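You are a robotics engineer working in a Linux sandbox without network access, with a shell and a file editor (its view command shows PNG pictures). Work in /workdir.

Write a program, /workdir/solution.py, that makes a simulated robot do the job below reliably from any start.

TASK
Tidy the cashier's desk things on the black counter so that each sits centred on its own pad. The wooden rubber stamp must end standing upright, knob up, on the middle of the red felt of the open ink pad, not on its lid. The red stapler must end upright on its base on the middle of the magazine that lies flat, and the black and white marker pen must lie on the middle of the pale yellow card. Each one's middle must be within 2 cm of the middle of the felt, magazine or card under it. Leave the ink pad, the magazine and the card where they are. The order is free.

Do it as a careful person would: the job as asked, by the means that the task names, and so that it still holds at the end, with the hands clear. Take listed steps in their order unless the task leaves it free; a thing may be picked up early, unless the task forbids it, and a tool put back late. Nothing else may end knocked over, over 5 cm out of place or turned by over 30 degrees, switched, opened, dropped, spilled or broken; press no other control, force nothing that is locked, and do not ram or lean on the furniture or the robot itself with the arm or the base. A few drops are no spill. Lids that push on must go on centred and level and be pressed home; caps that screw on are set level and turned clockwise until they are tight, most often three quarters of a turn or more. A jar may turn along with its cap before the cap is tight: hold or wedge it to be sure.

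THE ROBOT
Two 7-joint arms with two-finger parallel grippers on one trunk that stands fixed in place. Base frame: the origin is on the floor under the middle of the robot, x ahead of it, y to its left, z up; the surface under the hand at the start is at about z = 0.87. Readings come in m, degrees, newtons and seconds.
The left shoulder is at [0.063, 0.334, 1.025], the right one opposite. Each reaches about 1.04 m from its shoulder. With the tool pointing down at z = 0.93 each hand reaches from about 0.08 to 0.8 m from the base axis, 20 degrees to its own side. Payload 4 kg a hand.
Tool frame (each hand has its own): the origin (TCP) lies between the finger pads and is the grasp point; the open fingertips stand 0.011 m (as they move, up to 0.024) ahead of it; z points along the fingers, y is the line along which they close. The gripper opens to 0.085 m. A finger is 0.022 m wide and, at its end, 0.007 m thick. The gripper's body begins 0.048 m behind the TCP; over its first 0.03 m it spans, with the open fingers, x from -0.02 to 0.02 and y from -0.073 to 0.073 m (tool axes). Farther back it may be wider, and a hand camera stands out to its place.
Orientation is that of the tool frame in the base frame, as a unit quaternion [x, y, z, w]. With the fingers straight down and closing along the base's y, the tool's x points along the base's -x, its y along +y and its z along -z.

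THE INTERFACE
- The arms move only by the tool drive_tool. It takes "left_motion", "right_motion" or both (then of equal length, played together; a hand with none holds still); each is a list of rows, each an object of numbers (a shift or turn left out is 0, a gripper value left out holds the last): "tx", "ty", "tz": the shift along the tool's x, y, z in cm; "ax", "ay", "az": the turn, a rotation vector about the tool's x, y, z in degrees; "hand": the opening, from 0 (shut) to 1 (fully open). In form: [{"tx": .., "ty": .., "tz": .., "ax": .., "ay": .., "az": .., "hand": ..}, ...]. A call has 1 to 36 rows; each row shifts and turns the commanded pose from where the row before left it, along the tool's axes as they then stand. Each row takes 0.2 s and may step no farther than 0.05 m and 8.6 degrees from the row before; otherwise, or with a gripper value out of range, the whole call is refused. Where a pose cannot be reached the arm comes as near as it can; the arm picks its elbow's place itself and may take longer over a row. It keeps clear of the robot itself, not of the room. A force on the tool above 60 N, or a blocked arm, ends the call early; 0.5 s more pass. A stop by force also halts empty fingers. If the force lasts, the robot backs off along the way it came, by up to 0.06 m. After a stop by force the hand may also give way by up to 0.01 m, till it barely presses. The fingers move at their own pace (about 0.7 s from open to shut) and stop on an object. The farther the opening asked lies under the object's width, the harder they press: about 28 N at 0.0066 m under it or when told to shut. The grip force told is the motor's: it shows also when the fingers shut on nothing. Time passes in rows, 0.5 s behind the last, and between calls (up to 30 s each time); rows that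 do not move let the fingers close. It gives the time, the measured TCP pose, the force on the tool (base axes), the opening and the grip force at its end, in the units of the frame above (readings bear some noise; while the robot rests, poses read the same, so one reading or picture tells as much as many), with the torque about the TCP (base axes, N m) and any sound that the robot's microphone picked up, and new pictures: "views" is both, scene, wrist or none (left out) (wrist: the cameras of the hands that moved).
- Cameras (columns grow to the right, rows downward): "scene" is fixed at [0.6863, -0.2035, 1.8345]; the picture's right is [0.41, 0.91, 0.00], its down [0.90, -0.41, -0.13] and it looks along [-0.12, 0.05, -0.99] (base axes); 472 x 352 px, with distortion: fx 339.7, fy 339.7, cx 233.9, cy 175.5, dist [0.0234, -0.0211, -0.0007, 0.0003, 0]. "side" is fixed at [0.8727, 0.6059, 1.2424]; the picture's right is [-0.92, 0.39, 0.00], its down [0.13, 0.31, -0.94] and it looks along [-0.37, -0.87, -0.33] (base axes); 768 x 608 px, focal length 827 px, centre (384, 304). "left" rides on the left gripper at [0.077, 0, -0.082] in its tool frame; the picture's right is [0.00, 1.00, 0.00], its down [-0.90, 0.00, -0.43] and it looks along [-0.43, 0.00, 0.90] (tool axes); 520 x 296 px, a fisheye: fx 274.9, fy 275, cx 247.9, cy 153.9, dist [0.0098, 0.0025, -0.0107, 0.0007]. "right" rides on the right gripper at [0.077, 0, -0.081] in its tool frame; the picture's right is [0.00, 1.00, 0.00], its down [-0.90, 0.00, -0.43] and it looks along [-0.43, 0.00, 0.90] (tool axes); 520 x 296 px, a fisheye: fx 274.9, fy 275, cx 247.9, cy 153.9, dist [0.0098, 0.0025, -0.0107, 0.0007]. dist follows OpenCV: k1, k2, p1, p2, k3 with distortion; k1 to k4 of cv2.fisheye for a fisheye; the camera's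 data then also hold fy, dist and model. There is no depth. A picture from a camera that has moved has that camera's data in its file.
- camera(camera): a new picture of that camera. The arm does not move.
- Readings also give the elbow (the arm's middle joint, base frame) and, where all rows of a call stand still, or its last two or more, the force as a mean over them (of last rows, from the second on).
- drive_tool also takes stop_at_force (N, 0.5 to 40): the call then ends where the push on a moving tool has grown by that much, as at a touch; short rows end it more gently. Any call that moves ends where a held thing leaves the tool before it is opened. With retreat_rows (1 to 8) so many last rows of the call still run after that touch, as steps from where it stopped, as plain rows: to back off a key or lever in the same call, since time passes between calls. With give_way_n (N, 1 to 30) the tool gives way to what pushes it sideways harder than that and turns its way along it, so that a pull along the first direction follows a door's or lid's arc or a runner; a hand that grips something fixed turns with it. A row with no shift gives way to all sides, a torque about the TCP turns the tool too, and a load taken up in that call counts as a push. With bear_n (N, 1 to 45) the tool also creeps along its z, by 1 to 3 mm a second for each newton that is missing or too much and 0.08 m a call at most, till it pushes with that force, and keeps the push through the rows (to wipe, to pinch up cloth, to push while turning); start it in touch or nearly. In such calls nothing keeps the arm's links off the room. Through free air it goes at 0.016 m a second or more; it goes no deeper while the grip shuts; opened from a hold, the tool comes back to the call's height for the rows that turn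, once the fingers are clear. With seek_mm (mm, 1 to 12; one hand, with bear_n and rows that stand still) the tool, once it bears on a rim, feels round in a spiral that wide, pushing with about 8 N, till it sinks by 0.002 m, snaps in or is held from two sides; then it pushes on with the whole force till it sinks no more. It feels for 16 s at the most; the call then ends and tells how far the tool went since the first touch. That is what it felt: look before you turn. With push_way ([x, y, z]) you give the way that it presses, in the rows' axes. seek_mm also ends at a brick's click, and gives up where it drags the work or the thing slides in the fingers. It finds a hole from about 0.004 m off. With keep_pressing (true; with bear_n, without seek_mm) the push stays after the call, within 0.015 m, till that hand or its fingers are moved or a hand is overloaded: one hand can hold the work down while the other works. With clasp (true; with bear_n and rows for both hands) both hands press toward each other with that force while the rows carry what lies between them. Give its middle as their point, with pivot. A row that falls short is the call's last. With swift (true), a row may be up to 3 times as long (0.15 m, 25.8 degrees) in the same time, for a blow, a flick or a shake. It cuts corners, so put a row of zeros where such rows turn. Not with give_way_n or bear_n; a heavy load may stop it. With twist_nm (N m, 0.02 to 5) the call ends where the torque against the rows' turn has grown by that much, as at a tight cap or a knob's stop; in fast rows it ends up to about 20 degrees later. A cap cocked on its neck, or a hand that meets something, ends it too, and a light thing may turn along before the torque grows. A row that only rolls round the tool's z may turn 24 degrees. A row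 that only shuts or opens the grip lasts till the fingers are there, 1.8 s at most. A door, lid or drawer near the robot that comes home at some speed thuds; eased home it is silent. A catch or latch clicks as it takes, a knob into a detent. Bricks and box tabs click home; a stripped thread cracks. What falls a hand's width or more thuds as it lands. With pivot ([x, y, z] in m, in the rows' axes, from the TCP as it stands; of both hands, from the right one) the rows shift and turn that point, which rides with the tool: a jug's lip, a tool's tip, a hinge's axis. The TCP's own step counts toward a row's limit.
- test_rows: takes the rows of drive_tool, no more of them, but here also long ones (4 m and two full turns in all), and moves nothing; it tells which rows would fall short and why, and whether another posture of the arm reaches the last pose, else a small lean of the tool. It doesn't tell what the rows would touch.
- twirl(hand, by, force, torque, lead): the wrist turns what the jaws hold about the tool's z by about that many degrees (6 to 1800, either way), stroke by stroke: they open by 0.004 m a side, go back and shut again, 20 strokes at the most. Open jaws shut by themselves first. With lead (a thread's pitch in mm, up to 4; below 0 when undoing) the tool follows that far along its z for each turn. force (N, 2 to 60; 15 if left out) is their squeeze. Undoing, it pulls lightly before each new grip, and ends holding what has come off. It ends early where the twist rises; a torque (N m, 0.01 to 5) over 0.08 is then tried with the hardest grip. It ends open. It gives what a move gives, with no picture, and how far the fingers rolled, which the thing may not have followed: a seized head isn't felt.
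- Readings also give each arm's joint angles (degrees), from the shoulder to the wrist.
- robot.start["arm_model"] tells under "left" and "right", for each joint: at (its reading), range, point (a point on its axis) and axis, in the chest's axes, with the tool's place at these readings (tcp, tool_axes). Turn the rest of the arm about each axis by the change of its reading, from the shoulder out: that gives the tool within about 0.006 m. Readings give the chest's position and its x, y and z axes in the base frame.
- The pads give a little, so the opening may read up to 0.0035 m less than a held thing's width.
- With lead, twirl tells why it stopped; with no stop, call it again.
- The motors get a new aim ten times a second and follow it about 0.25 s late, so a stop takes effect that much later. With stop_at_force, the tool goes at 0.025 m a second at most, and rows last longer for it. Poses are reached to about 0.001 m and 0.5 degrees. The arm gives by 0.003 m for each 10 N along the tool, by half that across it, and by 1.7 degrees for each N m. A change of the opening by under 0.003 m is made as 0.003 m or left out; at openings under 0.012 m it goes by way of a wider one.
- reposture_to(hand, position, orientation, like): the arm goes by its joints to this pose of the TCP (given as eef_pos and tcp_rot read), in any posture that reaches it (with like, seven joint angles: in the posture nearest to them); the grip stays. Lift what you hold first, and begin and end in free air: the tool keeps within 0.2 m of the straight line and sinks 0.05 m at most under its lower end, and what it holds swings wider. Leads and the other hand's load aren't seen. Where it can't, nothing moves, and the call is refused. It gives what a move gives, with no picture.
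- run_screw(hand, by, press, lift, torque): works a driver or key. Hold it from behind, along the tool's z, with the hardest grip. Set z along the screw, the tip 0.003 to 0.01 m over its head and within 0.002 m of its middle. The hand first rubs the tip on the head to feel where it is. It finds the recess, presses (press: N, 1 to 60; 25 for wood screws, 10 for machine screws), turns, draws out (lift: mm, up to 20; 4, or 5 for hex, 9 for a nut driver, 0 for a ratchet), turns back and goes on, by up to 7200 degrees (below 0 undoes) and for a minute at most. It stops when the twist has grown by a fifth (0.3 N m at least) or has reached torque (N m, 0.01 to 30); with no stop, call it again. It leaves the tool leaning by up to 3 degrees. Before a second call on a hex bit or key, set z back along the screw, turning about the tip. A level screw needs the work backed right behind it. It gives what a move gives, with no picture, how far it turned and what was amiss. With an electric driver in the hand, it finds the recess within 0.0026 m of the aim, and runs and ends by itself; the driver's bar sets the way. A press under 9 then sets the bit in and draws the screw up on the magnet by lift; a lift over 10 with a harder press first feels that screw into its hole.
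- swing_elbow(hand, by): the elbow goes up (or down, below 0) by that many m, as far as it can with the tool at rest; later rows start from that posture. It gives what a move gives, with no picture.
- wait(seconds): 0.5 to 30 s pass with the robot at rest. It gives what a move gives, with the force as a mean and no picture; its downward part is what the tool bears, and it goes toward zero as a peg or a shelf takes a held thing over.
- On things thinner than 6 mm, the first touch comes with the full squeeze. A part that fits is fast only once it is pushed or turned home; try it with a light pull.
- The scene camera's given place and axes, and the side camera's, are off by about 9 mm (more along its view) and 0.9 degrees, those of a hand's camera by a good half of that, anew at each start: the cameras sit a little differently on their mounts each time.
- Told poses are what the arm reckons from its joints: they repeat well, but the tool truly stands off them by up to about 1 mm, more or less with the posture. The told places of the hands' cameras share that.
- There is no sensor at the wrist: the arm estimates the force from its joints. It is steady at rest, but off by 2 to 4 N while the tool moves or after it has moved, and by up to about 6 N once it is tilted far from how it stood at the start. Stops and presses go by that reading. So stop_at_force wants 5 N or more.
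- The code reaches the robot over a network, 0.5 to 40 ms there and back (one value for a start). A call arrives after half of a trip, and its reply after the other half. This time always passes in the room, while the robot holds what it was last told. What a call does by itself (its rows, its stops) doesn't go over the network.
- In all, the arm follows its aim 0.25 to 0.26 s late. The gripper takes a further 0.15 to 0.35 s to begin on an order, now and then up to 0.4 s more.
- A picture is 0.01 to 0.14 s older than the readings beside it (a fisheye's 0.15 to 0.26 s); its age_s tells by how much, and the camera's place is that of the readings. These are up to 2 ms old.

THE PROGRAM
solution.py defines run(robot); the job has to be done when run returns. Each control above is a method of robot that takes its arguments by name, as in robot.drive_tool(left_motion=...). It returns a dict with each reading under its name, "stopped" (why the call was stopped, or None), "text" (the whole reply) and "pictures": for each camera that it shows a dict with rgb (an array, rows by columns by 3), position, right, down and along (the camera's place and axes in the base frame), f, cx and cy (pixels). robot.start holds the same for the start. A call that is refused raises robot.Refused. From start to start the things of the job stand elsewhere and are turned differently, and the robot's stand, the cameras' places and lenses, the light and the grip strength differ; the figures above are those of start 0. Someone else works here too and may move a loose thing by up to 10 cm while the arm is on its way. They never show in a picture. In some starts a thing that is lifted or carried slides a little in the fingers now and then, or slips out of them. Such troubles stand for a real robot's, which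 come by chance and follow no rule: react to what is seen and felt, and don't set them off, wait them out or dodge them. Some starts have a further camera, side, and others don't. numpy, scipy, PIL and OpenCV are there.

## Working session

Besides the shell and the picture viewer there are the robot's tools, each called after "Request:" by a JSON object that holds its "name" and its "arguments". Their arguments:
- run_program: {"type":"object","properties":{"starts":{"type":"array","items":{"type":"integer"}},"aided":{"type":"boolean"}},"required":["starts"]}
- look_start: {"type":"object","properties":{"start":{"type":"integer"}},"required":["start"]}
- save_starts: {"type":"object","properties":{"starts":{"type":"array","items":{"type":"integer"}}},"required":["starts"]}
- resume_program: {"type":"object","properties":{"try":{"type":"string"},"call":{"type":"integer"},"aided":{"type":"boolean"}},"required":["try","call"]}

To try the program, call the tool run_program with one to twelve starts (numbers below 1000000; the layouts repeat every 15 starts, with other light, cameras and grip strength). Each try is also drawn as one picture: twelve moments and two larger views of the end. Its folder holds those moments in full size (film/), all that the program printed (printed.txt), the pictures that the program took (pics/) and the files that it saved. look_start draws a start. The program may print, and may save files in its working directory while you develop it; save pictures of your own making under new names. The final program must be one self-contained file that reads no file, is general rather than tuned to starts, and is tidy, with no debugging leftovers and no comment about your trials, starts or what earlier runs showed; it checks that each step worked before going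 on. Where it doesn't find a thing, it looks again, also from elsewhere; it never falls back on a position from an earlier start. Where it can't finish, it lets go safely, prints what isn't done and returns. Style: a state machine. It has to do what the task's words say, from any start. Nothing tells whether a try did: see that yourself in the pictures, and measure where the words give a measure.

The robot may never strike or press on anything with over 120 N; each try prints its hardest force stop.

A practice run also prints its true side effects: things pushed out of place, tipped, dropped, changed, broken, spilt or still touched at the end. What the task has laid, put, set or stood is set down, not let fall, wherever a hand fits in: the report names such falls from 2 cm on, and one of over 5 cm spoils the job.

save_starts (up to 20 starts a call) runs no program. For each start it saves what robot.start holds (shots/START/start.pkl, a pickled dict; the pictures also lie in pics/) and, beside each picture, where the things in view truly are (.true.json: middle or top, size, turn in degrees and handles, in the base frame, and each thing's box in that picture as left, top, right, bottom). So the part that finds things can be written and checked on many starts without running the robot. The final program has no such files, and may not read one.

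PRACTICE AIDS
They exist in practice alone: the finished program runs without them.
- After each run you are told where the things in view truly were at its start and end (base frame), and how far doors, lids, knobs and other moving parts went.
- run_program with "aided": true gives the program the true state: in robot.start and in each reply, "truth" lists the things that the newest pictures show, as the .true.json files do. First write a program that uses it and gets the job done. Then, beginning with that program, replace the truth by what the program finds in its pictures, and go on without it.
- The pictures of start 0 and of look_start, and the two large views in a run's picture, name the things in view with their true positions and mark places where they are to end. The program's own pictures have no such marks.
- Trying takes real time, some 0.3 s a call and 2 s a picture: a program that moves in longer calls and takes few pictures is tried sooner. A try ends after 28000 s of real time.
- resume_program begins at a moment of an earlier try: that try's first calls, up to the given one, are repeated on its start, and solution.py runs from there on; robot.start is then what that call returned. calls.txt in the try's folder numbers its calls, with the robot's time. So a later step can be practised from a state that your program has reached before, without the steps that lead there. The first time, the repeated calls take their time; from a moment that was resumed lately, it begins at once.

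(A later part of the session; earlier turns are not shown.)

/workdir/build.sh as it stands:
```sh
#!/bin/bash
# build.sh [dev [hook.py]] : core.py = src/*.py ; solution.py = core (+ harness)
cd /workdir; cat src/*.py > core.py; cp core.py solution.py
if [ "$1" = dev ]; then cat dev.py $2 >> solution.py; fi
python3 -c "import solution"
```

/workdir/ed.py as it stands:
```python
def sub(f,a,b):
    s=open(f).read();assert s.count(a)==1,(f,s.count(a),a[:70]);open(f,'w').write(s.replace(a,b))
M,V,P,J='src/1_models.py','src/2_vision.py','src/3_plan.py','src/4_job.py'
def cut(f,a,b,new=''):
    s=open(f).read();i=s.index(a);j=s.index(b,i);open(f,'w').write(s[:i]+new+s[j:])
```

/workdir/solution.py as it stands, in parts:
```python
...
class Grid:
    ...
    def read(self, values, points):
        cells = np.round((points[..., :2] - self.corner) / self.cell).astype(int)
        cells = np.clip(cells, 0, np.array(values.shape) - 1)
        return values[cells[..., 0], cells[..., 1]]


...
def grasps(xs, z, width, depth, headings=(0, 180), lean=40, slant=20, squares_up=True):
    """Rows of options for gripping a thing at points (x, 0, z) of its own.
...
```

Request:
{"name": "run_program", "arguments": {"starts": [200,201,202,203,204,205,206,207,208,209,210,211]}}

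```text
start 200: the program ran to its end; ended at 289 s after 123 calls; force stops 0; side effects: none; picture: runs/018_start200/film.png
truly, at the start (base frame, m): rubber stamp middle [0.775, -0.198, 0.909], turned 90.0 degrees; ink pad top [0.766, -0.42, 0.884], turned 90.0 degrees; stapler middle [0.512, -0.261, 0.886], turned 90.0 degrees; ruttlemay magazine middle [0.78, 0.03, 0.873], turned 90.0 degrees; marker pen middle [0.621, -0.167, 0.879], turned 90.0 degrees; rain check card middle [0.461, -0.07, 0.87], turned -56.0 degrees; stapler arm middle [0.512, -0.259, 0.911], turned to -0.0 degrees (shut 0.0, open 9.0); ink pad middle [0.73, -0.42, 0.878], turned 90.0 degrees; pineapple middle [0.62, -0.65, 1.005], turned 90.0 degrees; lid middle [0.495, -0.715, 1.123], turned -170.0 degrees; buttermilk bottle middle [0.495, -0.715, 0.999], turned -170.0 degrees
truly, at the end (base frame, m): rubber stamp middle [0.766, -0.417, 0.923], turned 89.0 degrees; ink pad top [0.766, -0.42, 0.884], turned 90.0 degrees; stapler middle [0.785, 0.032, 0.893], turned -179.0 degrees; ruttlemay magazine middle [0.78, 0.03, 0.873], turned 90.0 degrees; marker pen middle [0.465, -0.064, 0.879], turned 121.0 degrees; rain check card middle [0.465, -0.065, 0.87], turned -60.0 degrees; ink pad middle [0.73, -0.42, 0.878], turned 90.0 degrees; stapler arm middle [0.784, 0.032, 0.918], turned to -0.0 degrees (shut 0.0, open 9.0)
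truly, parts that move: stapler arm turns from 0 (shut) to 9 (open) degrees: -0 at the start, -0 to -0 on the way, -0 at the end
CARRY: stopped in row 5 (left hand): the held thing left the tool; the commanded pose is now the measured one
GRIP: the stapler is no longer where it was
CARRY: stopped in row 9 (right hand): the held thing left the tool; the commanded pose is now the measured one
done: the stamp is 1 mm from the middle of the ink pad
done: the stapler is 4 mm from the middle of the magazine
done: the marker is 5 mm from the middle of the card

start 201: the program ran to its end; ended at 215 s after 86 calls; force stops 0; side effects: none; picture: runs/018_start201/film.png
truly, at the start (base frame, m): rubber stamp middle [0.665, -0.262, 0.909], turned 90.0 degrees; ink pad top [0.716, -0.37, 0.884], turned 90.0 degrees; stapler middle [0.533, -0.207, 0.886], turned 90.0 degrees; ruttlemay magazine middle [0.73, 0.08, 0.873], turned 90.0 degrees; marker pen middle [0.542, -0.015, 0.879], turned 90.0 degrees; rain check card middle [0.458, -0.032, 0.87], turned -167.0 degrees; stapler arm middle [0.533, -0.205, 0.911], turned to -0.0 degrees (shut 0.0, open 9.0); ink pad middle [0.68, -0.37, 0.878], turned 90.0 degrees; lid middle [0.445, -0.665, 1.123], turned -170.0 degrees; pineapple middle [0.57, -0.6, 1.005], turned 90.0 degrees; buttermilk bottle middle [0.445, -0.665, 0.999], turned -170.0 degrees
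truly, at the end (base frame, m): rubber stamp middle [0.718, -0.369, 0.923], turned 89.0 degrees; ink pad top [0.716, -0.37, 0.884], turned 90.0 degrees; stapler middle [0.731, 0.082, 0.893], turned -179.0 degrees; ruttlemay magazine middle [0.73, 0.08, 0.873], turned 90.0 degrees; marker pen middle [0.459, -0.033, 0.879], turned 13.0 degrees; rain check card middle [0.458, -0.032, 0.87], turned -167.0 degrees; ink pad middle [0.68, -0.37, 0.878], turned 90.0 degrees; pineapple middle [0.57, -0.6, 1.005], turned 90.0 degrees; lid middle [0.445, -0.665, 1.123], turned -170.0 degrees
truly, parts that move: stapler arm turns from 0 (shut) to 9 (open) degrees: -0 at the start, -0 to -0 on the way, -0 at the end
GRIP: the marker is no longer where it was
done: the stamp is 0 mm from the middle of the ink pad
done: the stapler is 1 mm from the middle of the magazine
done: the marker is 2 mm from the middle of the card

start 202: the program ran to its end; ended at 232 s after 97 calls; force stops 0; side effects: none; picture: runs/018_start202/film.png
truly, at the start (base frame, m): rubber stamp middle [0.619, -0.183, 0.909], turned 90.0 degrees; ink pad top [0.716, -0.37, 0.884], turned 90.0 degrees; stapler middle [0.515, -0.345, 0.886], turned 90.0 degrees; ruttlemay magazine middle [0.73, 0.08, 0.873], turned 90.0 degrees; marker pen middle [0.578, -0.328, 0.879], turned 90.0 degrees; rain check card middle [0.373, -0.026, 0.87], turned -102.0 degrees; lid middle [0.445, -0.665, 1.123], turned -170.0 degrees; pineapple middle [0.57, -0.6, 1.005], turned 90.0 degrees; buttermilk bottle middle [0.445, -0.665, 0.999], turned -170.0 degrees; stapler arm middle [0.515, -0.344, 0.911], turned to -0.0 degrees (shut 0.0, open 9.0); ink pad middle [0.68, -0.37, 0.878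], turned 90.0 degrees; gelatin box middle [0.385, -0.8, 0.92], turned 90.0 degrees; tortilla chip bag middle [0.64, -0.844, 0.931], turned 78.0 degrees
truly, at the end (base frame, m): rubber stamp middle [0.717, -0.369, 0.923], turned 90.0 degrees; ink pad top [0.716, -0.37, 0.884], turned 90.0 degrees; stapler middle [0.731, 0.081, 0.893], turned -135.0 degrees; ruttlemay magazine middle [0.73, 0.08, 0.873], turned 90.0 degrees; marker pen middle [0.373, -0.026, 0.879], turned 79.0 degrees; rain check card middle [0.373, -0.026, 0.87], turned -102.0 degrees; ink pad middle [0.68, -0.37, 0.878], turned 90.0 degrees; pineapple middle [0.57, -0.6, 1.005], turned 90.0 degrees; lid middle [0.445, -0.665, 1.123], turned -170.0 degrees
truly, parts that move: stapler arm turns from 0 (shut) to 9 (open) degrees: -0 at the start, -0 to -0 on the way, -0 at the end
GRIP: the stapler is no longer where it was
GRIP: the stapler is no longer where it was
done: the stamp is 1 mm from the middle of the ink pad
done: the stapler is 0 mm from the middle of the magazine
done: the marker is 3 mm from the middle of the card

start 203: the program ran to its end; ended at 290 s after 128 calls; force stops 0; side effects: none; picture: runs/018_start203/film.png
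truly, at the start (base frame, m): rubber stamp middle [0.752, -0.314, 0.909], turned 90.0 degrees; ink pad top [0.716, -0.42, 0.884], turned 90.0 degrees; stapler middle [0.646, -0.267, 0.886], turned 90.0 degrees; ruttlemay magazine middle [0.73, 0.03, 0.873], turned 90.0 degrees; marker pen middle [0.542, -0.065, 0.879], turned 90.0 degrees; rain check card middle [0.413, 0.041, 0.87], turned -104.0 degrees; stapler arm middle [0.646, -0.265, 0.911], turned to -0.0 degrees (shut 0.0, open 9.0)
truly, at the end (base frame, m): rubber stamp middle [0.715, -0.419, 0.923], turned 94.0 degrees; ink pad top [0.716, -0.42, 0.884], turned 90.0 degrees; stapler middle [0.728, 0.028, 0.893], turned 60.0 degrees; ruttlemay magazine middle [0.728, 0.028, 0.873], turned 90.0 degrees; marker pen middle [0.414, 0.044, 0.879], turned 75.0 degrees; rain check card middle [0.413, 0.041, 0.87], turned -104.0 degrees; ink pad middle [0.68, -0.42, 0.878], turned 90.0 degrees; stapler arm middle [0.729, 0.029, 0.918], turned to -0.0 degrees (shut 0.0, open 9.0)
truly, parts that move: stapler arm turns from 0 (shut) to 9 (open) degrees: -0 at the start, -0 to -0 on the way, -0 at the end
LIFT: stopped in row 5 (right hand): the held thing left the tool; the commanded pose is now the measured one
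GRIP: the stapler is no longer where it was
LIFT: stopped in row 5 (right hand): the held thing left the tool; the commanded pose is now the measured one
GRIP: the stapler is no longer where it was
done: the stamp is 1 mm from the middle of the ink pad
done: the stapler is 1 mm from the middle of the magazine
done: the marker is 7 mm from the middle of the card

start 204: the program ran to its end; ended at 191 s after 76 calls; force stops 0; side effects: none; picture: runs/018_start204/film.png
truly, at the start (base frame, m): rubber stamp middle [0.831, -0.246, 0.909], turned 90.0 degrees; ink pad top [0.716, -0.32, 0.884], turned 90.0 degrees; stapler middle [0.66, -0.138, 0.886], turned 90.0 degrees; ruttlemay magazine middle [0.73, 0.13, 0.873], turned 90.0 degrees; marker pen middle [0.565, -0.31, 0.879], turned 90.0 degrees; rain check card middle [0.445, -0.038, 0.87], turned 37.0 degrees; stapler arm middle [0.66, -0.136, 0.911], turned to -0.0 degrees (shut 0.0, open 9.0); pineapple middle [0.57, -0.55, 1.005], turned 90.0 degrees; ink pad middle [0.68, -0.32, 0.878], turned 90.0 degrees; lid middle [0.445, -0.615, 1.123], turned -170.0 degrees; buttermilk bottle middle [0.445, -0.615, 0.999], turned -170.0 degrees
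truly, at the end (base frame, m): rubber stamp middle [0.719, -0.32, 0.923], turned 91.0 degrees; ink pad top [0.716, -0.32, 0.884], turned 90.0 degrees; stapler middle [0.725, 0.129, 0.893], turned 103.0 degrees; ruttlemay magazine middle [0.73, 0.13, 0.873], turned 90.0 degrees; marker pen middle [0.446, -0.039, 0.879], turned 38.0 degrees; rain check card middle [0.445, -0.038, 0.87], turned 37.0 degrees; ink pad middle [0.68, -0.32, 0.878], turned 90.0 degrees; pineapple middle [0.57, -0.55, 1.005], turned 90.0 degrees; lid middle [0.445, -0.615, 1.123], turned -170.0 degrees; buttermilk bottle middle [0.445, -0.615, 0.999], turned -170.0 degrees
truly, parts that move: stapler arm turns from 0 (shut) to 9 (open) degrees: -0 at the start, -0 to -0 on the way, -0 at the end
done: the stamp is 1 mm from the middle of the ink pad
done: the stapler is 5 mm from the middle of the magazine
done: the marker is 3 mm from the middle of the card

start 205: the program ran to its end; ended at 249 s after 100 calls; force stops 0; side effects: none; picture: runs/018_start205/film.png
truly, at the start (base frame, m): rubber stamp middle [0.849, -0.296, 0.909], turned 90.0 degrees; ink pad top [0.716, -0.32, 0.884], turned 90.0 degrees; stapler middle [0.373, -0.17, 0.886], turned 90.0 degrees; ruttlemay magazine middle [0.73, 0.13, 0.873], turned 90.0 degrees; marker pen middle [0.742, -0.178, 0.879], turned 90.0 degrees; rain check card middle [0.4, 0.013, 0.87], turned 175.0 degrees; stapler arm middle [0.373, -0.168, 0.911], turned to -0.0 degrees (shut 0.0, open 9.0); lid middle [0.445, -0.615, 1.123], turned -170.0 degrees; buttermilk bottle middle [0.445, -0.615, 0.999], turned -170.0 degrees; pineapple middle [0.57, -0.55, 1.005], turned 90.0 degrees; ink pad middle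 [0.68, -0.32, 0.878], turned 90.0 degrees
truly, at the end (base frame, m): rubber stamp middle [0.717, -0.319, 0.923], turned 88.0 degrees; ink pad top [0.716, -0.32, 0.884], turned 90.0 degrees; stapler middle [0.731, 0.129, 0.893], turned -180.0 degrees; ruttlemay magazine middle [0.73, 0.13, 0.873], turned 90.0 degrees; marker pen middle [0.4, 0.016, 0.879], turned 175.0 degrees; rain check card middle [0.4, 0.013, 0.87], turned 175.0 degrees; ink pad middle [0.68, -0.32, 0.878], turned 90.0 degrees; pineapple middle [0.57, -0.55, 1.005], turned 90.0 degrees; lid middle [0.445, -0.615, 1.123], turned -170.0 degrees; buttermilk bottle middle [0.445, -0.615, 0.999], turned -170.0 degrees
truly, parts that move: stapler arm turns from 0 (shut) to 9 (open) degrees: -0 at the start, -0 to -0 on the way, -0 at the end
GRIP: the marker is no longer where it was
GRIP: the marker is no longer where it was
done: the stamp is 1 mm from the middle of the ink pad
done: the stapler is 1 mm from the middle of the magazine
done: the marker is 3 mm from the middle of the card

start 206: the program ran to its end; ended at 191 s after 74 calls; force stops 0; side effects: none; picture: runs/018_start206/film.png
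truly, at the start (base frame, m): rubber stamp middle [0.793, -0.151, 0.909], turned 90.0 degrees; ink pad top [0.716, -0.32, 0.884], turned 90.0 degrees; stapler middle [0.546, -0.374, 0.886], turned 90.0 degrees; ruttlemay magazine middle [0.73, 0.13, 0.873], turned 90.0 degrees; marker pen middle [0.611, -0.051, 0.879], turned 90.0 degrees; rain check card middle [0.394, -0.267, 0.87], turned -5.0 degrees; stapler arm middle [0.546, -0.372, 0.911], turned to -0.0 degrees (shut 0.0, open 9.0); lid middle [0.445, -0.615, 1.123], turned -170.0 degrees; pineapple middle [0.57, -0.55, 1.005], turned 90.0 degrees; buttermilk bottle middle [0.445, -0.615, 0.999], turned -170.0 degrees; ink pad middle [0.68, -0.32, 0.878], turned 90.0 degrees
truly, at the end (base frame, m): rubber stamp middle [0.717, -0.32, 0.923], turned 90.0 degrees; ink pad top [0.716, -0.32, 0.884], turned 90.0 degrees; stapler middle [0.733, 0.13, 0.893], turned -165.0 degrees; ruttlemay magazine middle [0.73, 0.13, 0.873], turned 90.0 degrees; marker pen middle [0.396, -0.265, 0.879], turned 146.0 degrees; rain check card middle [0.394, -0.267, 0.87], turned -5.0 degrees; ink pad middle [0.68, -0.32, 0.878], turned 90.0 degrees; pineapple middle [0.57, -0.55, 1.005], turned 90.0 degrees; lid middle [0.445, -0.615, 1.123], turned -170.0 degrees; buttermilk bottle middle [0.445, -0.615, 0.999], turned -170.0 degrees
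truly, parts that move: stapler arm turns from 0 (shut) to 9 (open) degrees: -0 at the start, -0 to -0 on the way, -0 at the end
done: the stamp is 1 mm from the middle of the ink pad
done: the stapler is 1 mm from the middle of the magazine
done: the marker is 3 mm from the middle of the card

start 207: the program ran to its end; ended at 224 s after 91 calls; force stops 0; side effects: none; picture: runs/018_start207/film.png
truly, at the start (base frame, m): rubber stamp middle [0.79, -0.139, 0.909], turned 90.0 degrees; ink pad top [0.716, -0.37, 0.884], turned 90.0 degrees; stapler middle [0.534, -0.435, 0.886], turned 90.0 degrees; ruttlemay magazine middle [0.73, 0.08, 0.873], turned 90.0 degrees; marker pen middle [0.631, -0.134, 0.879], turned 90.0 degrees; rain check card middle [0.398, -0.238, 0.87], turned 98.0 degrees; lid middle [0.445, -0.665, 1.123], turned -170.0 degrees; stapler arm middle [0.534, -0.434, 0.911], turned to -0.0 degrees (shut 0.0, open 9.0); buttermilk bottle middle [0.445, -0.665, 0.999], turned -170.0 degrees; pineapple middle [0.57, -0.6, 1.005], turned 90.0 degrees; ink pad middle [0.68, -0.37, 0.878], turned 90.0 degrees
truly, at the end (base frame, m): rubber stamp middle [0.716, -0.372, 0.923], turned 89.0 degrees; ink pad top [0.716, -0.37, 0.884], turned 90.0 degrees; stapler middle [0.73, 0.082, 0.893], turned -165.0 degrees; ruttlemay magazine middle [0.73, 0.08, 0.873], turned 90.0 degrees; marker pen middle [0.398, -0.239, 0.879], turned 98.0 degrees; rain check card middle [0.398, -0.238, 0.87], turned 98.0 degrees; ink pad middle [0.68, -0.37, 0.878], turned 90.0 degrees; pineapple middle [0.57, -0.6, 1.005], turned 90.0 degrees; lid middle [0.445, -0.665, 1.123], turned -170.0 degrees
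truly, parts that move: stapler arm turns from 0 (shut) to 9 (open) degrees: -0 at the start, -0 to -0 on the way, -0 at the end
CARRY: stopped in row 6 (right hand): the held thing left the tool; the commanded pose is now the measured one
done: the stamp is 3 mm from the middle of the ink pad
done: the stapler is 1 mm from the middle of the magazine
done: the marker is 2 mm from the middle of the card

start 208: the program ran to its end; ended at 188 s after 76 calls; force stops 0; side effects: none; picture: runs/018_start208/film.png
truly, at the start (base frame, m): rubber stamp middle [0.695, -0.125, 0.909], turned 90.0 degrees; ink pad top [0.716, -0.32, 0.884], turned 90.0 degrees; stapler middle [0.633, -0.143, 0.886], turned 90.0 degrees; ruttlemay magazine middle [0.73, 0.13, 0.873], turned 90.0 degrees; marker pen middle [0.529, -0.065, 0.879], turned 90.0 degrees; rain check card middle [0.392, -0.291, 0.87], turned 133.0 degrees; lid middle [0.445, -0.615, 1.123], turned -170.0 degrees; pineapple middle [0.57, -0.55, 1.005], turned 90.0 degrees; buttermilk bottle middle [0.445, -0.615, 0.999], turned -170.0 degrees; stapler arm middle [0.633, -0.141, 0.911], turned to -0.0 degrees (shut 0.0, open 9.0); ink pad middle [0.68, -0.32, 0.878], turned 90.0 degrees
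truly, at the end (base frame, m): rubber stamp middle [0.716, -0.319, 0.923], turned 90.0 degrees; ink pad top [0.716, -0.32, 0.884], turned 90.0 degrees; stapler middle [0.731, 0.128, 0.893], turned 105.0 degrees; ruttlemay magazine middle [0.73, 0.13, 0.873], turned 90.0 degrees; marker pen middle [0.394, -0.291, 0.879], turned 133.0 degrees; rain check card middle [0.392, -0.291, 0.87], turned 133.0 degrees; ink pad middle [0.68, -0.32, 0.878], turned 90.0 degrees; pineapple middle [0.57, -0.55, 1.005], turned 90.0 degrees; lid middle [0.445, -0.615, 1.123], turned -170.0 degrees; buttermilk bottle middle [0.445, -0.615, 0.999], turned -170.0 degrees
truly, parts that move: stapler arm turns from 0 (shut) to 9 (open) degrees: -0 at the start, -0 to -0 on the way, -0 at the end
done: the stamp is 1 mm from the middle of the ink pad
done: the stapler is 0 mm from the middle of the magazine
done: the marker is 4 mm from the middle of the card

start 209: the program ran to its end; ended at 204 s after 84 calls; force stops 0; side effects: none; picture: runs/018_start209/film.png
truly, at the start (base frame, m): rubber stamp middle [0.544, -0.33, 0.909], turned 90.0 degrees; ink pad top [0.716, -0.32, 0.884], turned 90.0 degrees; stapler middle [0.448, -0.304, 0.886], turned 90.0 degrees; ruttlemay magazine middle [0.73, 0.13, 0.873], turned 90.0 degrees; marker pen middle [0.565, -0.162, 0.879], turned 90.0 degrees; rain check card middle [0.393, -0.045, 0.87], turned -116.0 degrees; stapler arm middle [0.448, -0.302, 0.911], turned to -0.0 degrees (shut 0.0, open 9.0); lid middle [0.445, -0.615, 1.123], turned -170.0 degrees; buttermilk bottle middle [0.445, -0.615, 0.999], turned -170.0 degrees; pineapple middle [0.57, -0.55, 1.005], turned 90.0 degrees; ink pad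 middle [0.68, -0.32, 0.878], turned 90.0 degrees; gelatin box middle [0.385, -0.75, 0.92], turned 90.0 degrees
truly, at the end (base frame, m): rubber stamp middle [0.719, -0.319, 0.923], turned 94.0 degrees; ink pad top [0.716, -0.32, 0.884], turned 90.0 degrees; stapler middle [0.732, 0.131, 0.893], turned 30.0 degrees; ruttlemay magazine middle [0.73, 0.13, 0.873], turned 90.0 degrees; marker pen middle [0.392, -0.043, 0.88], turned 64.0 degrees; rain check card middle [0.393, -0.045, 0.87], turned -116.0 degrees; ink pad middle [0.68, -0.32, 0.878], turned 90.0 degrees; pineapple middle [0.57, -0.55, 1.005], turned 90.0 degrees; lid middle [0.445, -0.615, 1.123], turned -170.0 degrees; buttermilk bottle middle [0.445, -0.615, 0.999], turned -170.0 degrees
truly, parts that move: stapler arm turns from 0 (shut) to 9 (open) degrees: -0 at the start, -0 to -0 on the way, -0 at the end
GRIP: the marker is no longer where it was
done: the stamp is 1 mm from the middle of the ink pad
done: the stapler is 2 mm from the middle of the magazine
done: the marker is 2 mm from the middle of the card

start 210: the program ran to its end; ended at 222 s after 91 calls; force stops 0; side effects: none; picture: runs/018_start210/film.png
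truly, at the start (base frame, m): rubber stamp middle [0.807, -0.356, 0.909], turned 90.0 degrees; ink pad top [0.716, -0.37, 0.884], turned 90.0 degrees; stapler middle [0.527, -0.255, 0.886], turned 90.0 degrees; ruttlemay magazine middle [0.73, 0.08, 0.873], turned 90.0 degrees; marker pen middle [0.51, -0.024, 0.879], turned 90.0 degrees; rain check card middle [0.672, -0.202, 0.87], turned -151.0 degrees; stapler arm middle [0.527, -0.253, 0.911], turned to -0.0 degrees (shut 0.0, open 9.0); ink pad middle [0.68, -0.37, 0.878], turned 90.0 degrees; pineapple middle [0.57, -0.6, 1.005], turned 90.0 degrees; lid middle [0.445, -0.665, 1.123], turned -170.0 degrees; buttermilk bottle middle [0.445, -0.665, 0.999], turned -170.0 degrees
truly, at the end (base frame, m): rubber stamp middle [0.718, -0.369, 0.923], turned 88.0 degrees; ink pad top [0.716, -0.37, 0.884], turned 90.0 degrees; stapler middle [0.73, 0.08, 0.893], turned 105.0 degrees; ruttlemay magazine middle [0.73, 0.081, 0.873], turned 90.0 degrees; marker pen middle [0.675, -0.202, 0.879], turned 29.0 degrees; rain check card middle [0.672, -0.202, 0.87], turned -151.0 degrees; ink pad middle [0.68, -0.37, 0.878], turned 90.0 degrees; pineapple middle [0.57, -0.6, 1.005], turned 90.0 degrees; lid middle [0.445, -0.665, 1.123], turned -170.0 degrees
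truly, parts that move: stapler arm turns from 0 (shut) to 9 (open) degrees: -0 at the start, -0 to -0 on the way, -0 at the end
LIFT: stopped in row 5 (right hand): the held thing left the tool; the commanded pose is now the measured one
done: the stamp is 1 mm from the middle of the ink pad
done: the stapler is 1 mm from the middle of the magazine
done: the marker is 0 mm from the middle of the card

start 211: the program ran to its end; ended at 191 s after 74 calls; force stops 0; side effects: none; picture: runs/018_start211/film.png
truly, at the start (base frame, m): rubber stamp middle [0.865, -0.109, 0.909], turned 90.0 degrees; ink pad top [0.766, -0.37, 0.884], turned 90.0 degrees; stapler middle [0.426, -0.495, 0.886], turned 90.0 degrees; ruttlemay magazine middle [0.78, 0.08, 0.873], turned 90.0 degrees; marker pen middle [0.525, 0.031, 0.879], turned 90.0 degrees; rain check card middle [0.458, -0.24, 0.87], turned -30.0 degrees; stapler arm middle [0.426, -0.493, 0.911], turned to -0.0 degrees (shut 0.0, open 9.0); lid middle [0.495, -0.665, 1.123], turned -170.0 degrees; buttermilk bottle middle [0.495, -0.665, 0.999], turned -170.0 degrees; pineapple middle [0.62, -0.6, 1.005], turned 90.0 degrees; ink pad middle [0.73, -0.37, 0.878], turned 90.0 degrees
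truly, at the end (base frame, m): rubber stamp middle [0.766, -0.369, 0.923], turned 91.0 degrees; ink pad top [0.766, -0.37, 0.884], turned 90.0 degrees; stapler middle [0.78, 0.08, 0.893], turned -165.0 degrees; ruttlemay magazine middle [0.78, 0.08, 0.873], turned 90.0 degrees; marker pen middle [0.461, -0.239, 0.879], turned 150.0 degrees; rain check card middle [0.458, -0.24, 0.87], turned -30.0 degrees; ink pad middle [0.73, -0.37, 0.878], turned 90.0 degrees; lid middle [0.495, -0.665, 1.123], turned -170.0 degrees; pineapple middle [0.62, -0.6, 1.005], turned 90.0 degrees
truly, parts that move: stapler arm turns from 0 (shut) to 9 (open) degrees: -0 at the start, -0 to -0 on the way, -0 at the end
done: the stamp is 4 mm from the middle of the ink pad
done: the stapler is 1 mm from the middle of the magazine
done: the marker is 1 mm from the middle of the card
```

View /workdir/runs/018_start200/film.png

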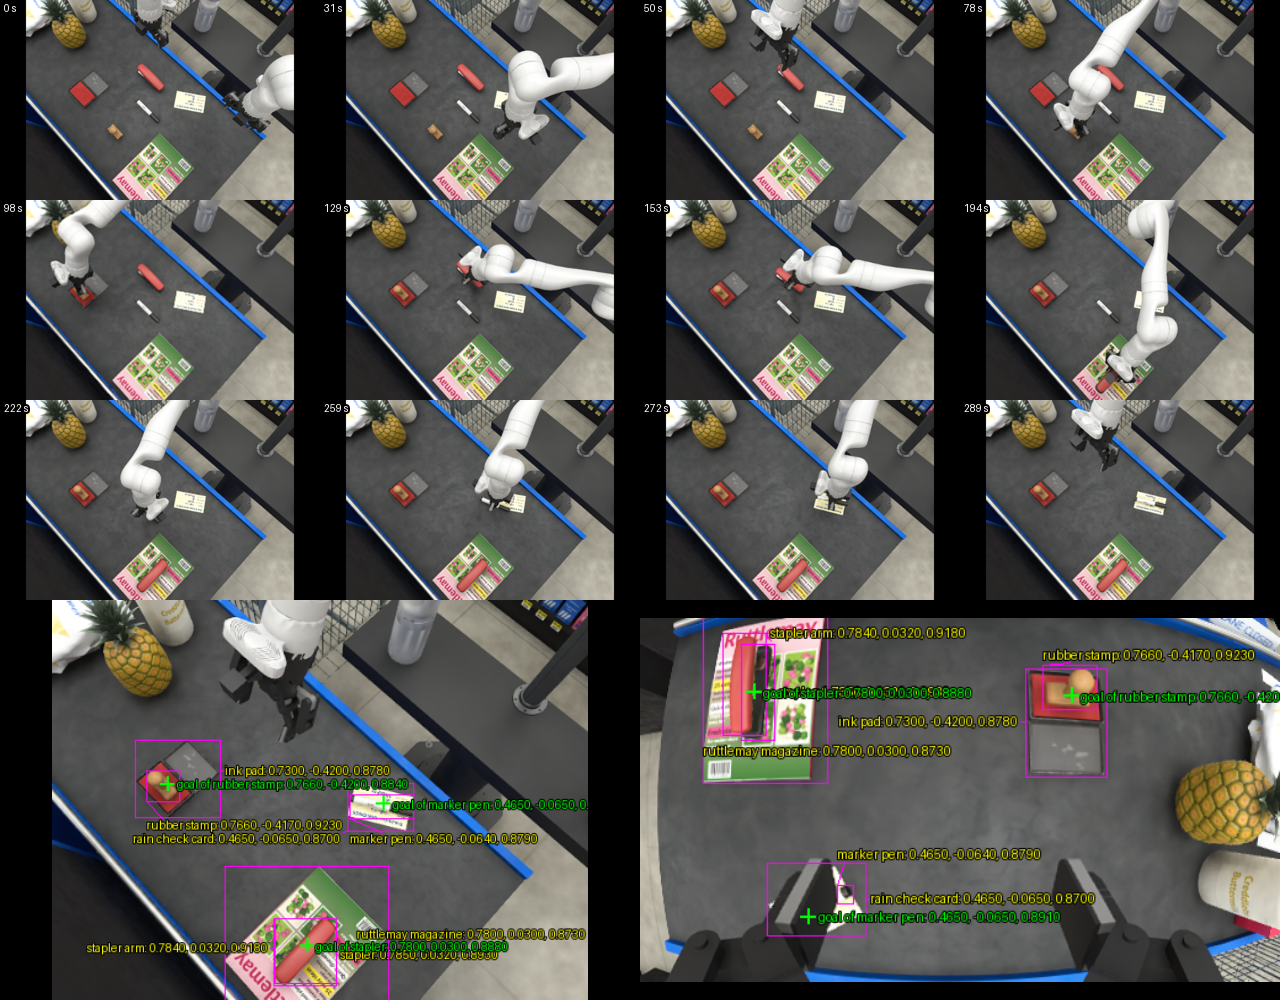

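View /workdir/runs/018_start203/film.png

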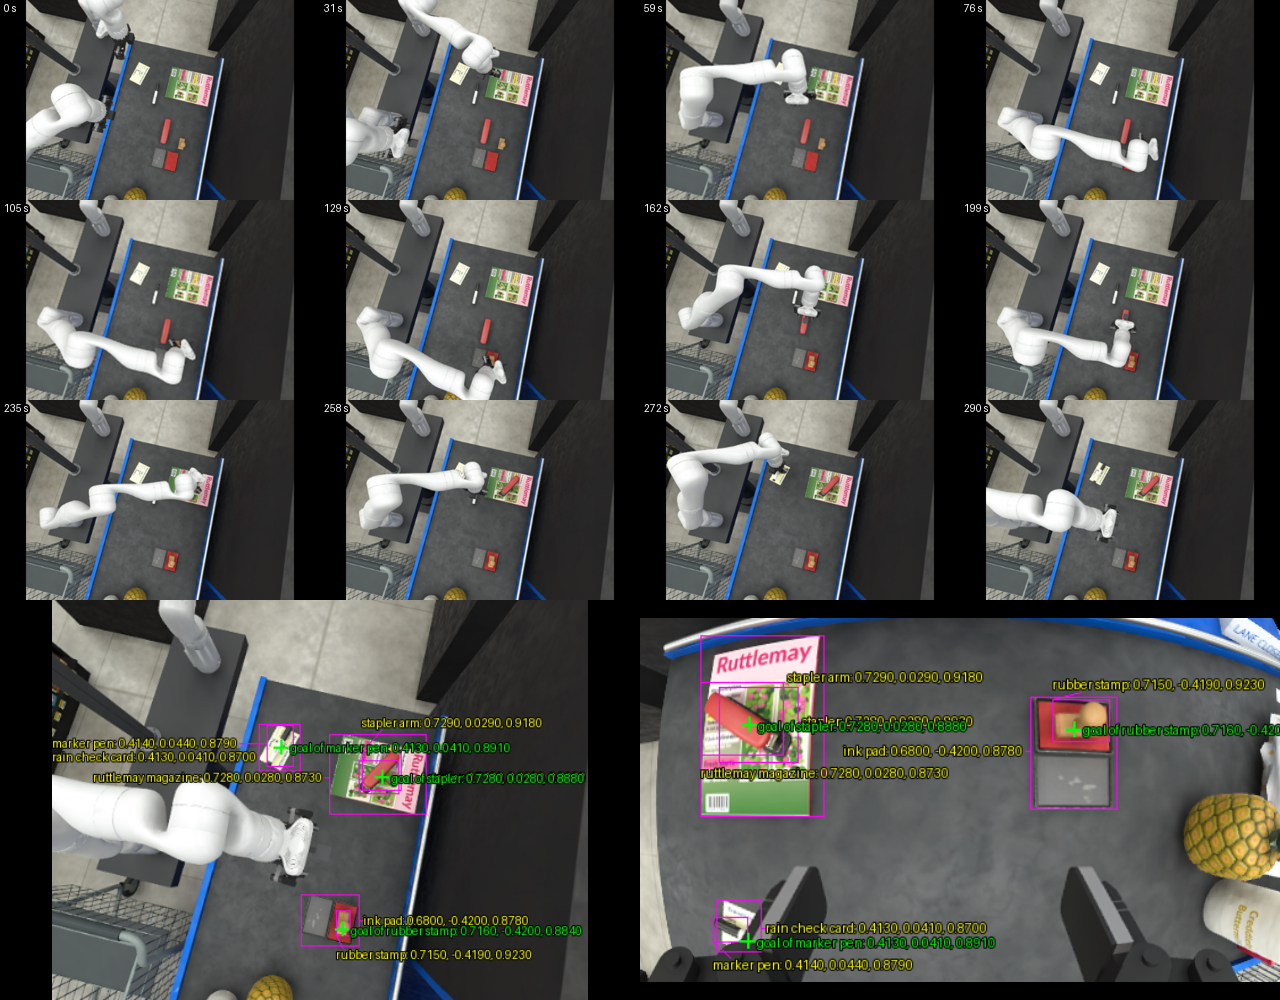

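```bash
cd /workdir && cmp solution.py runs/018_start200/solution.py && echo same; ls runs/018_start200 runs/018_start200/film; python3 - <<'E'
import ast,collections,re
s=open('solution.py').read();t=ast.parse(s);w=collections.Counter(re.findall(r'\w+',s))
names=set()
for n in ast.walk(t):
    if isinstance(n,(ast.FunctionDef,ast.ClassDef)):names.add(n.name)
    if isinstance(n,ast.Name) and isinstance(n.ctx,ast.Store):names.add(n.id)
    if isinstance(n,ast.Attribute) and isinstance(n.ctx,ast.Store):names.add(n.attr)
    if isinstance(n,ast.arg):names.add(n.arg)
    if isinstance(n,ast.alias):names.add(n.asname or n.name)
print('used once:',[n for n in names if w[n]<2])
E
grep -n "#" solution.py | grep -v -- "-----"
```

```text
same
runs/018_start200:
calls.txt
film
film.png
pics
printed.txt
solution.py

runs/018_start200/film:
00_0s.png
01_31s.png
02_50s.png
03_78s.png
04_98s.png
05_129s.png
06_153s.png
07_194s.png
08_222s.png
09_259s.png
10_272s.png
11_289s.png
used once: ['report', 'release', 'approach', 'recover', 'abort', 'search', 'set_down', 'confirm', 'choose', 'survey', 'prepare']
111:    parts: list                 # (colour or None, points of a convex part); the first is the main
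112:    solids: list                # (corners of a box, radius by which it is padded)
113:    top: float = 0.0            # a pad's surface
114:    rests: tuple = (UPRIGHT,)   # the ways in which it can stand or lie
115:    confusable: tuple = (0,)    # turns under which it looks much the same
335:        # The elbow follows a tool that leans far, so it is seen to more often then.
413:EIGHTHS = np.arange(8)[:, None] / 8      # straight edges are drawn in pieces, as lenses bend them
578:        # A colour tells nothing on a pad of that colour. Glossy black shows best on paper.
616:        least_area = 0.35 * np.count_nonzero(labels[seen]) + 1      # a sliver of a part counts less
629:    quality: float              # 1 at best
630:    shown: float                # the largest share of the thing that a view shows
631:    pixel: float                # the least shift that the views can tell
895:CARRY_HEIGHT = 0.035            # low, yet the fingertips pass over a thing that slips out
896:HOVER = frame(z=-0.08)          # back along the fingers, for a close look
898:RELEASE_SLACK = 0.014           # the opening beyond a thing's width when it is let go
919:STAPLER_BY_HINGE = grasps([0.058], 0.022, 0.045, 0.018, lean=60, slant=10)      # a squeeze there does not work it
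920:GRASPS = {      # for each of the thing's rests
936:    origin: np.ndarray          # the thing's frame before it is taken
937:    pick: np.ndarray            # the tool's frame at the grip
938:    width: float                # of the thing, where it is gripped
939:    gap: float                  # the opening on the way there
940:    hold: np.ndarray            # the thing's frame in the tool's
941:    goal: np.ndarray            # the thing's frame when it is set down
943:    stopover: bool = False      # it is set down on the bare counter, to be gripped anew
1055:        # Stages backwards from the pad: how the thing is let go, and how it then comes to rest.
```

```bash
cd /workdir && python3 - <<'E'
from ed import *
sub(P,"STAPLER_BY_HINGE = grasps([0.058], 0.022, 0.045, 0.018, lean=60, slant=10)      # a squeeze there does not work it\n",
 "# A stapler on its side is taken by its hinge, where a squeeze has the least leverage on its arm.\nSTAPLER_BY_HINGE = grasps([0.058], 0.022, 0.045, 0.018, lean=60, slant=10)\n")
sub(P,"        # Stages backwards from the pad: how the thing is let go, and how it then comes to rest.\n",
 "        # Stages backwards from the pad: how the thing is let go, and how it then comes to rest.\n        # A stapler that is being righted has a finger under its base, so it is set down nose first.\n")
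E
./build.sh && awk 'length>120' solution.py
```

```text
(no output)
```

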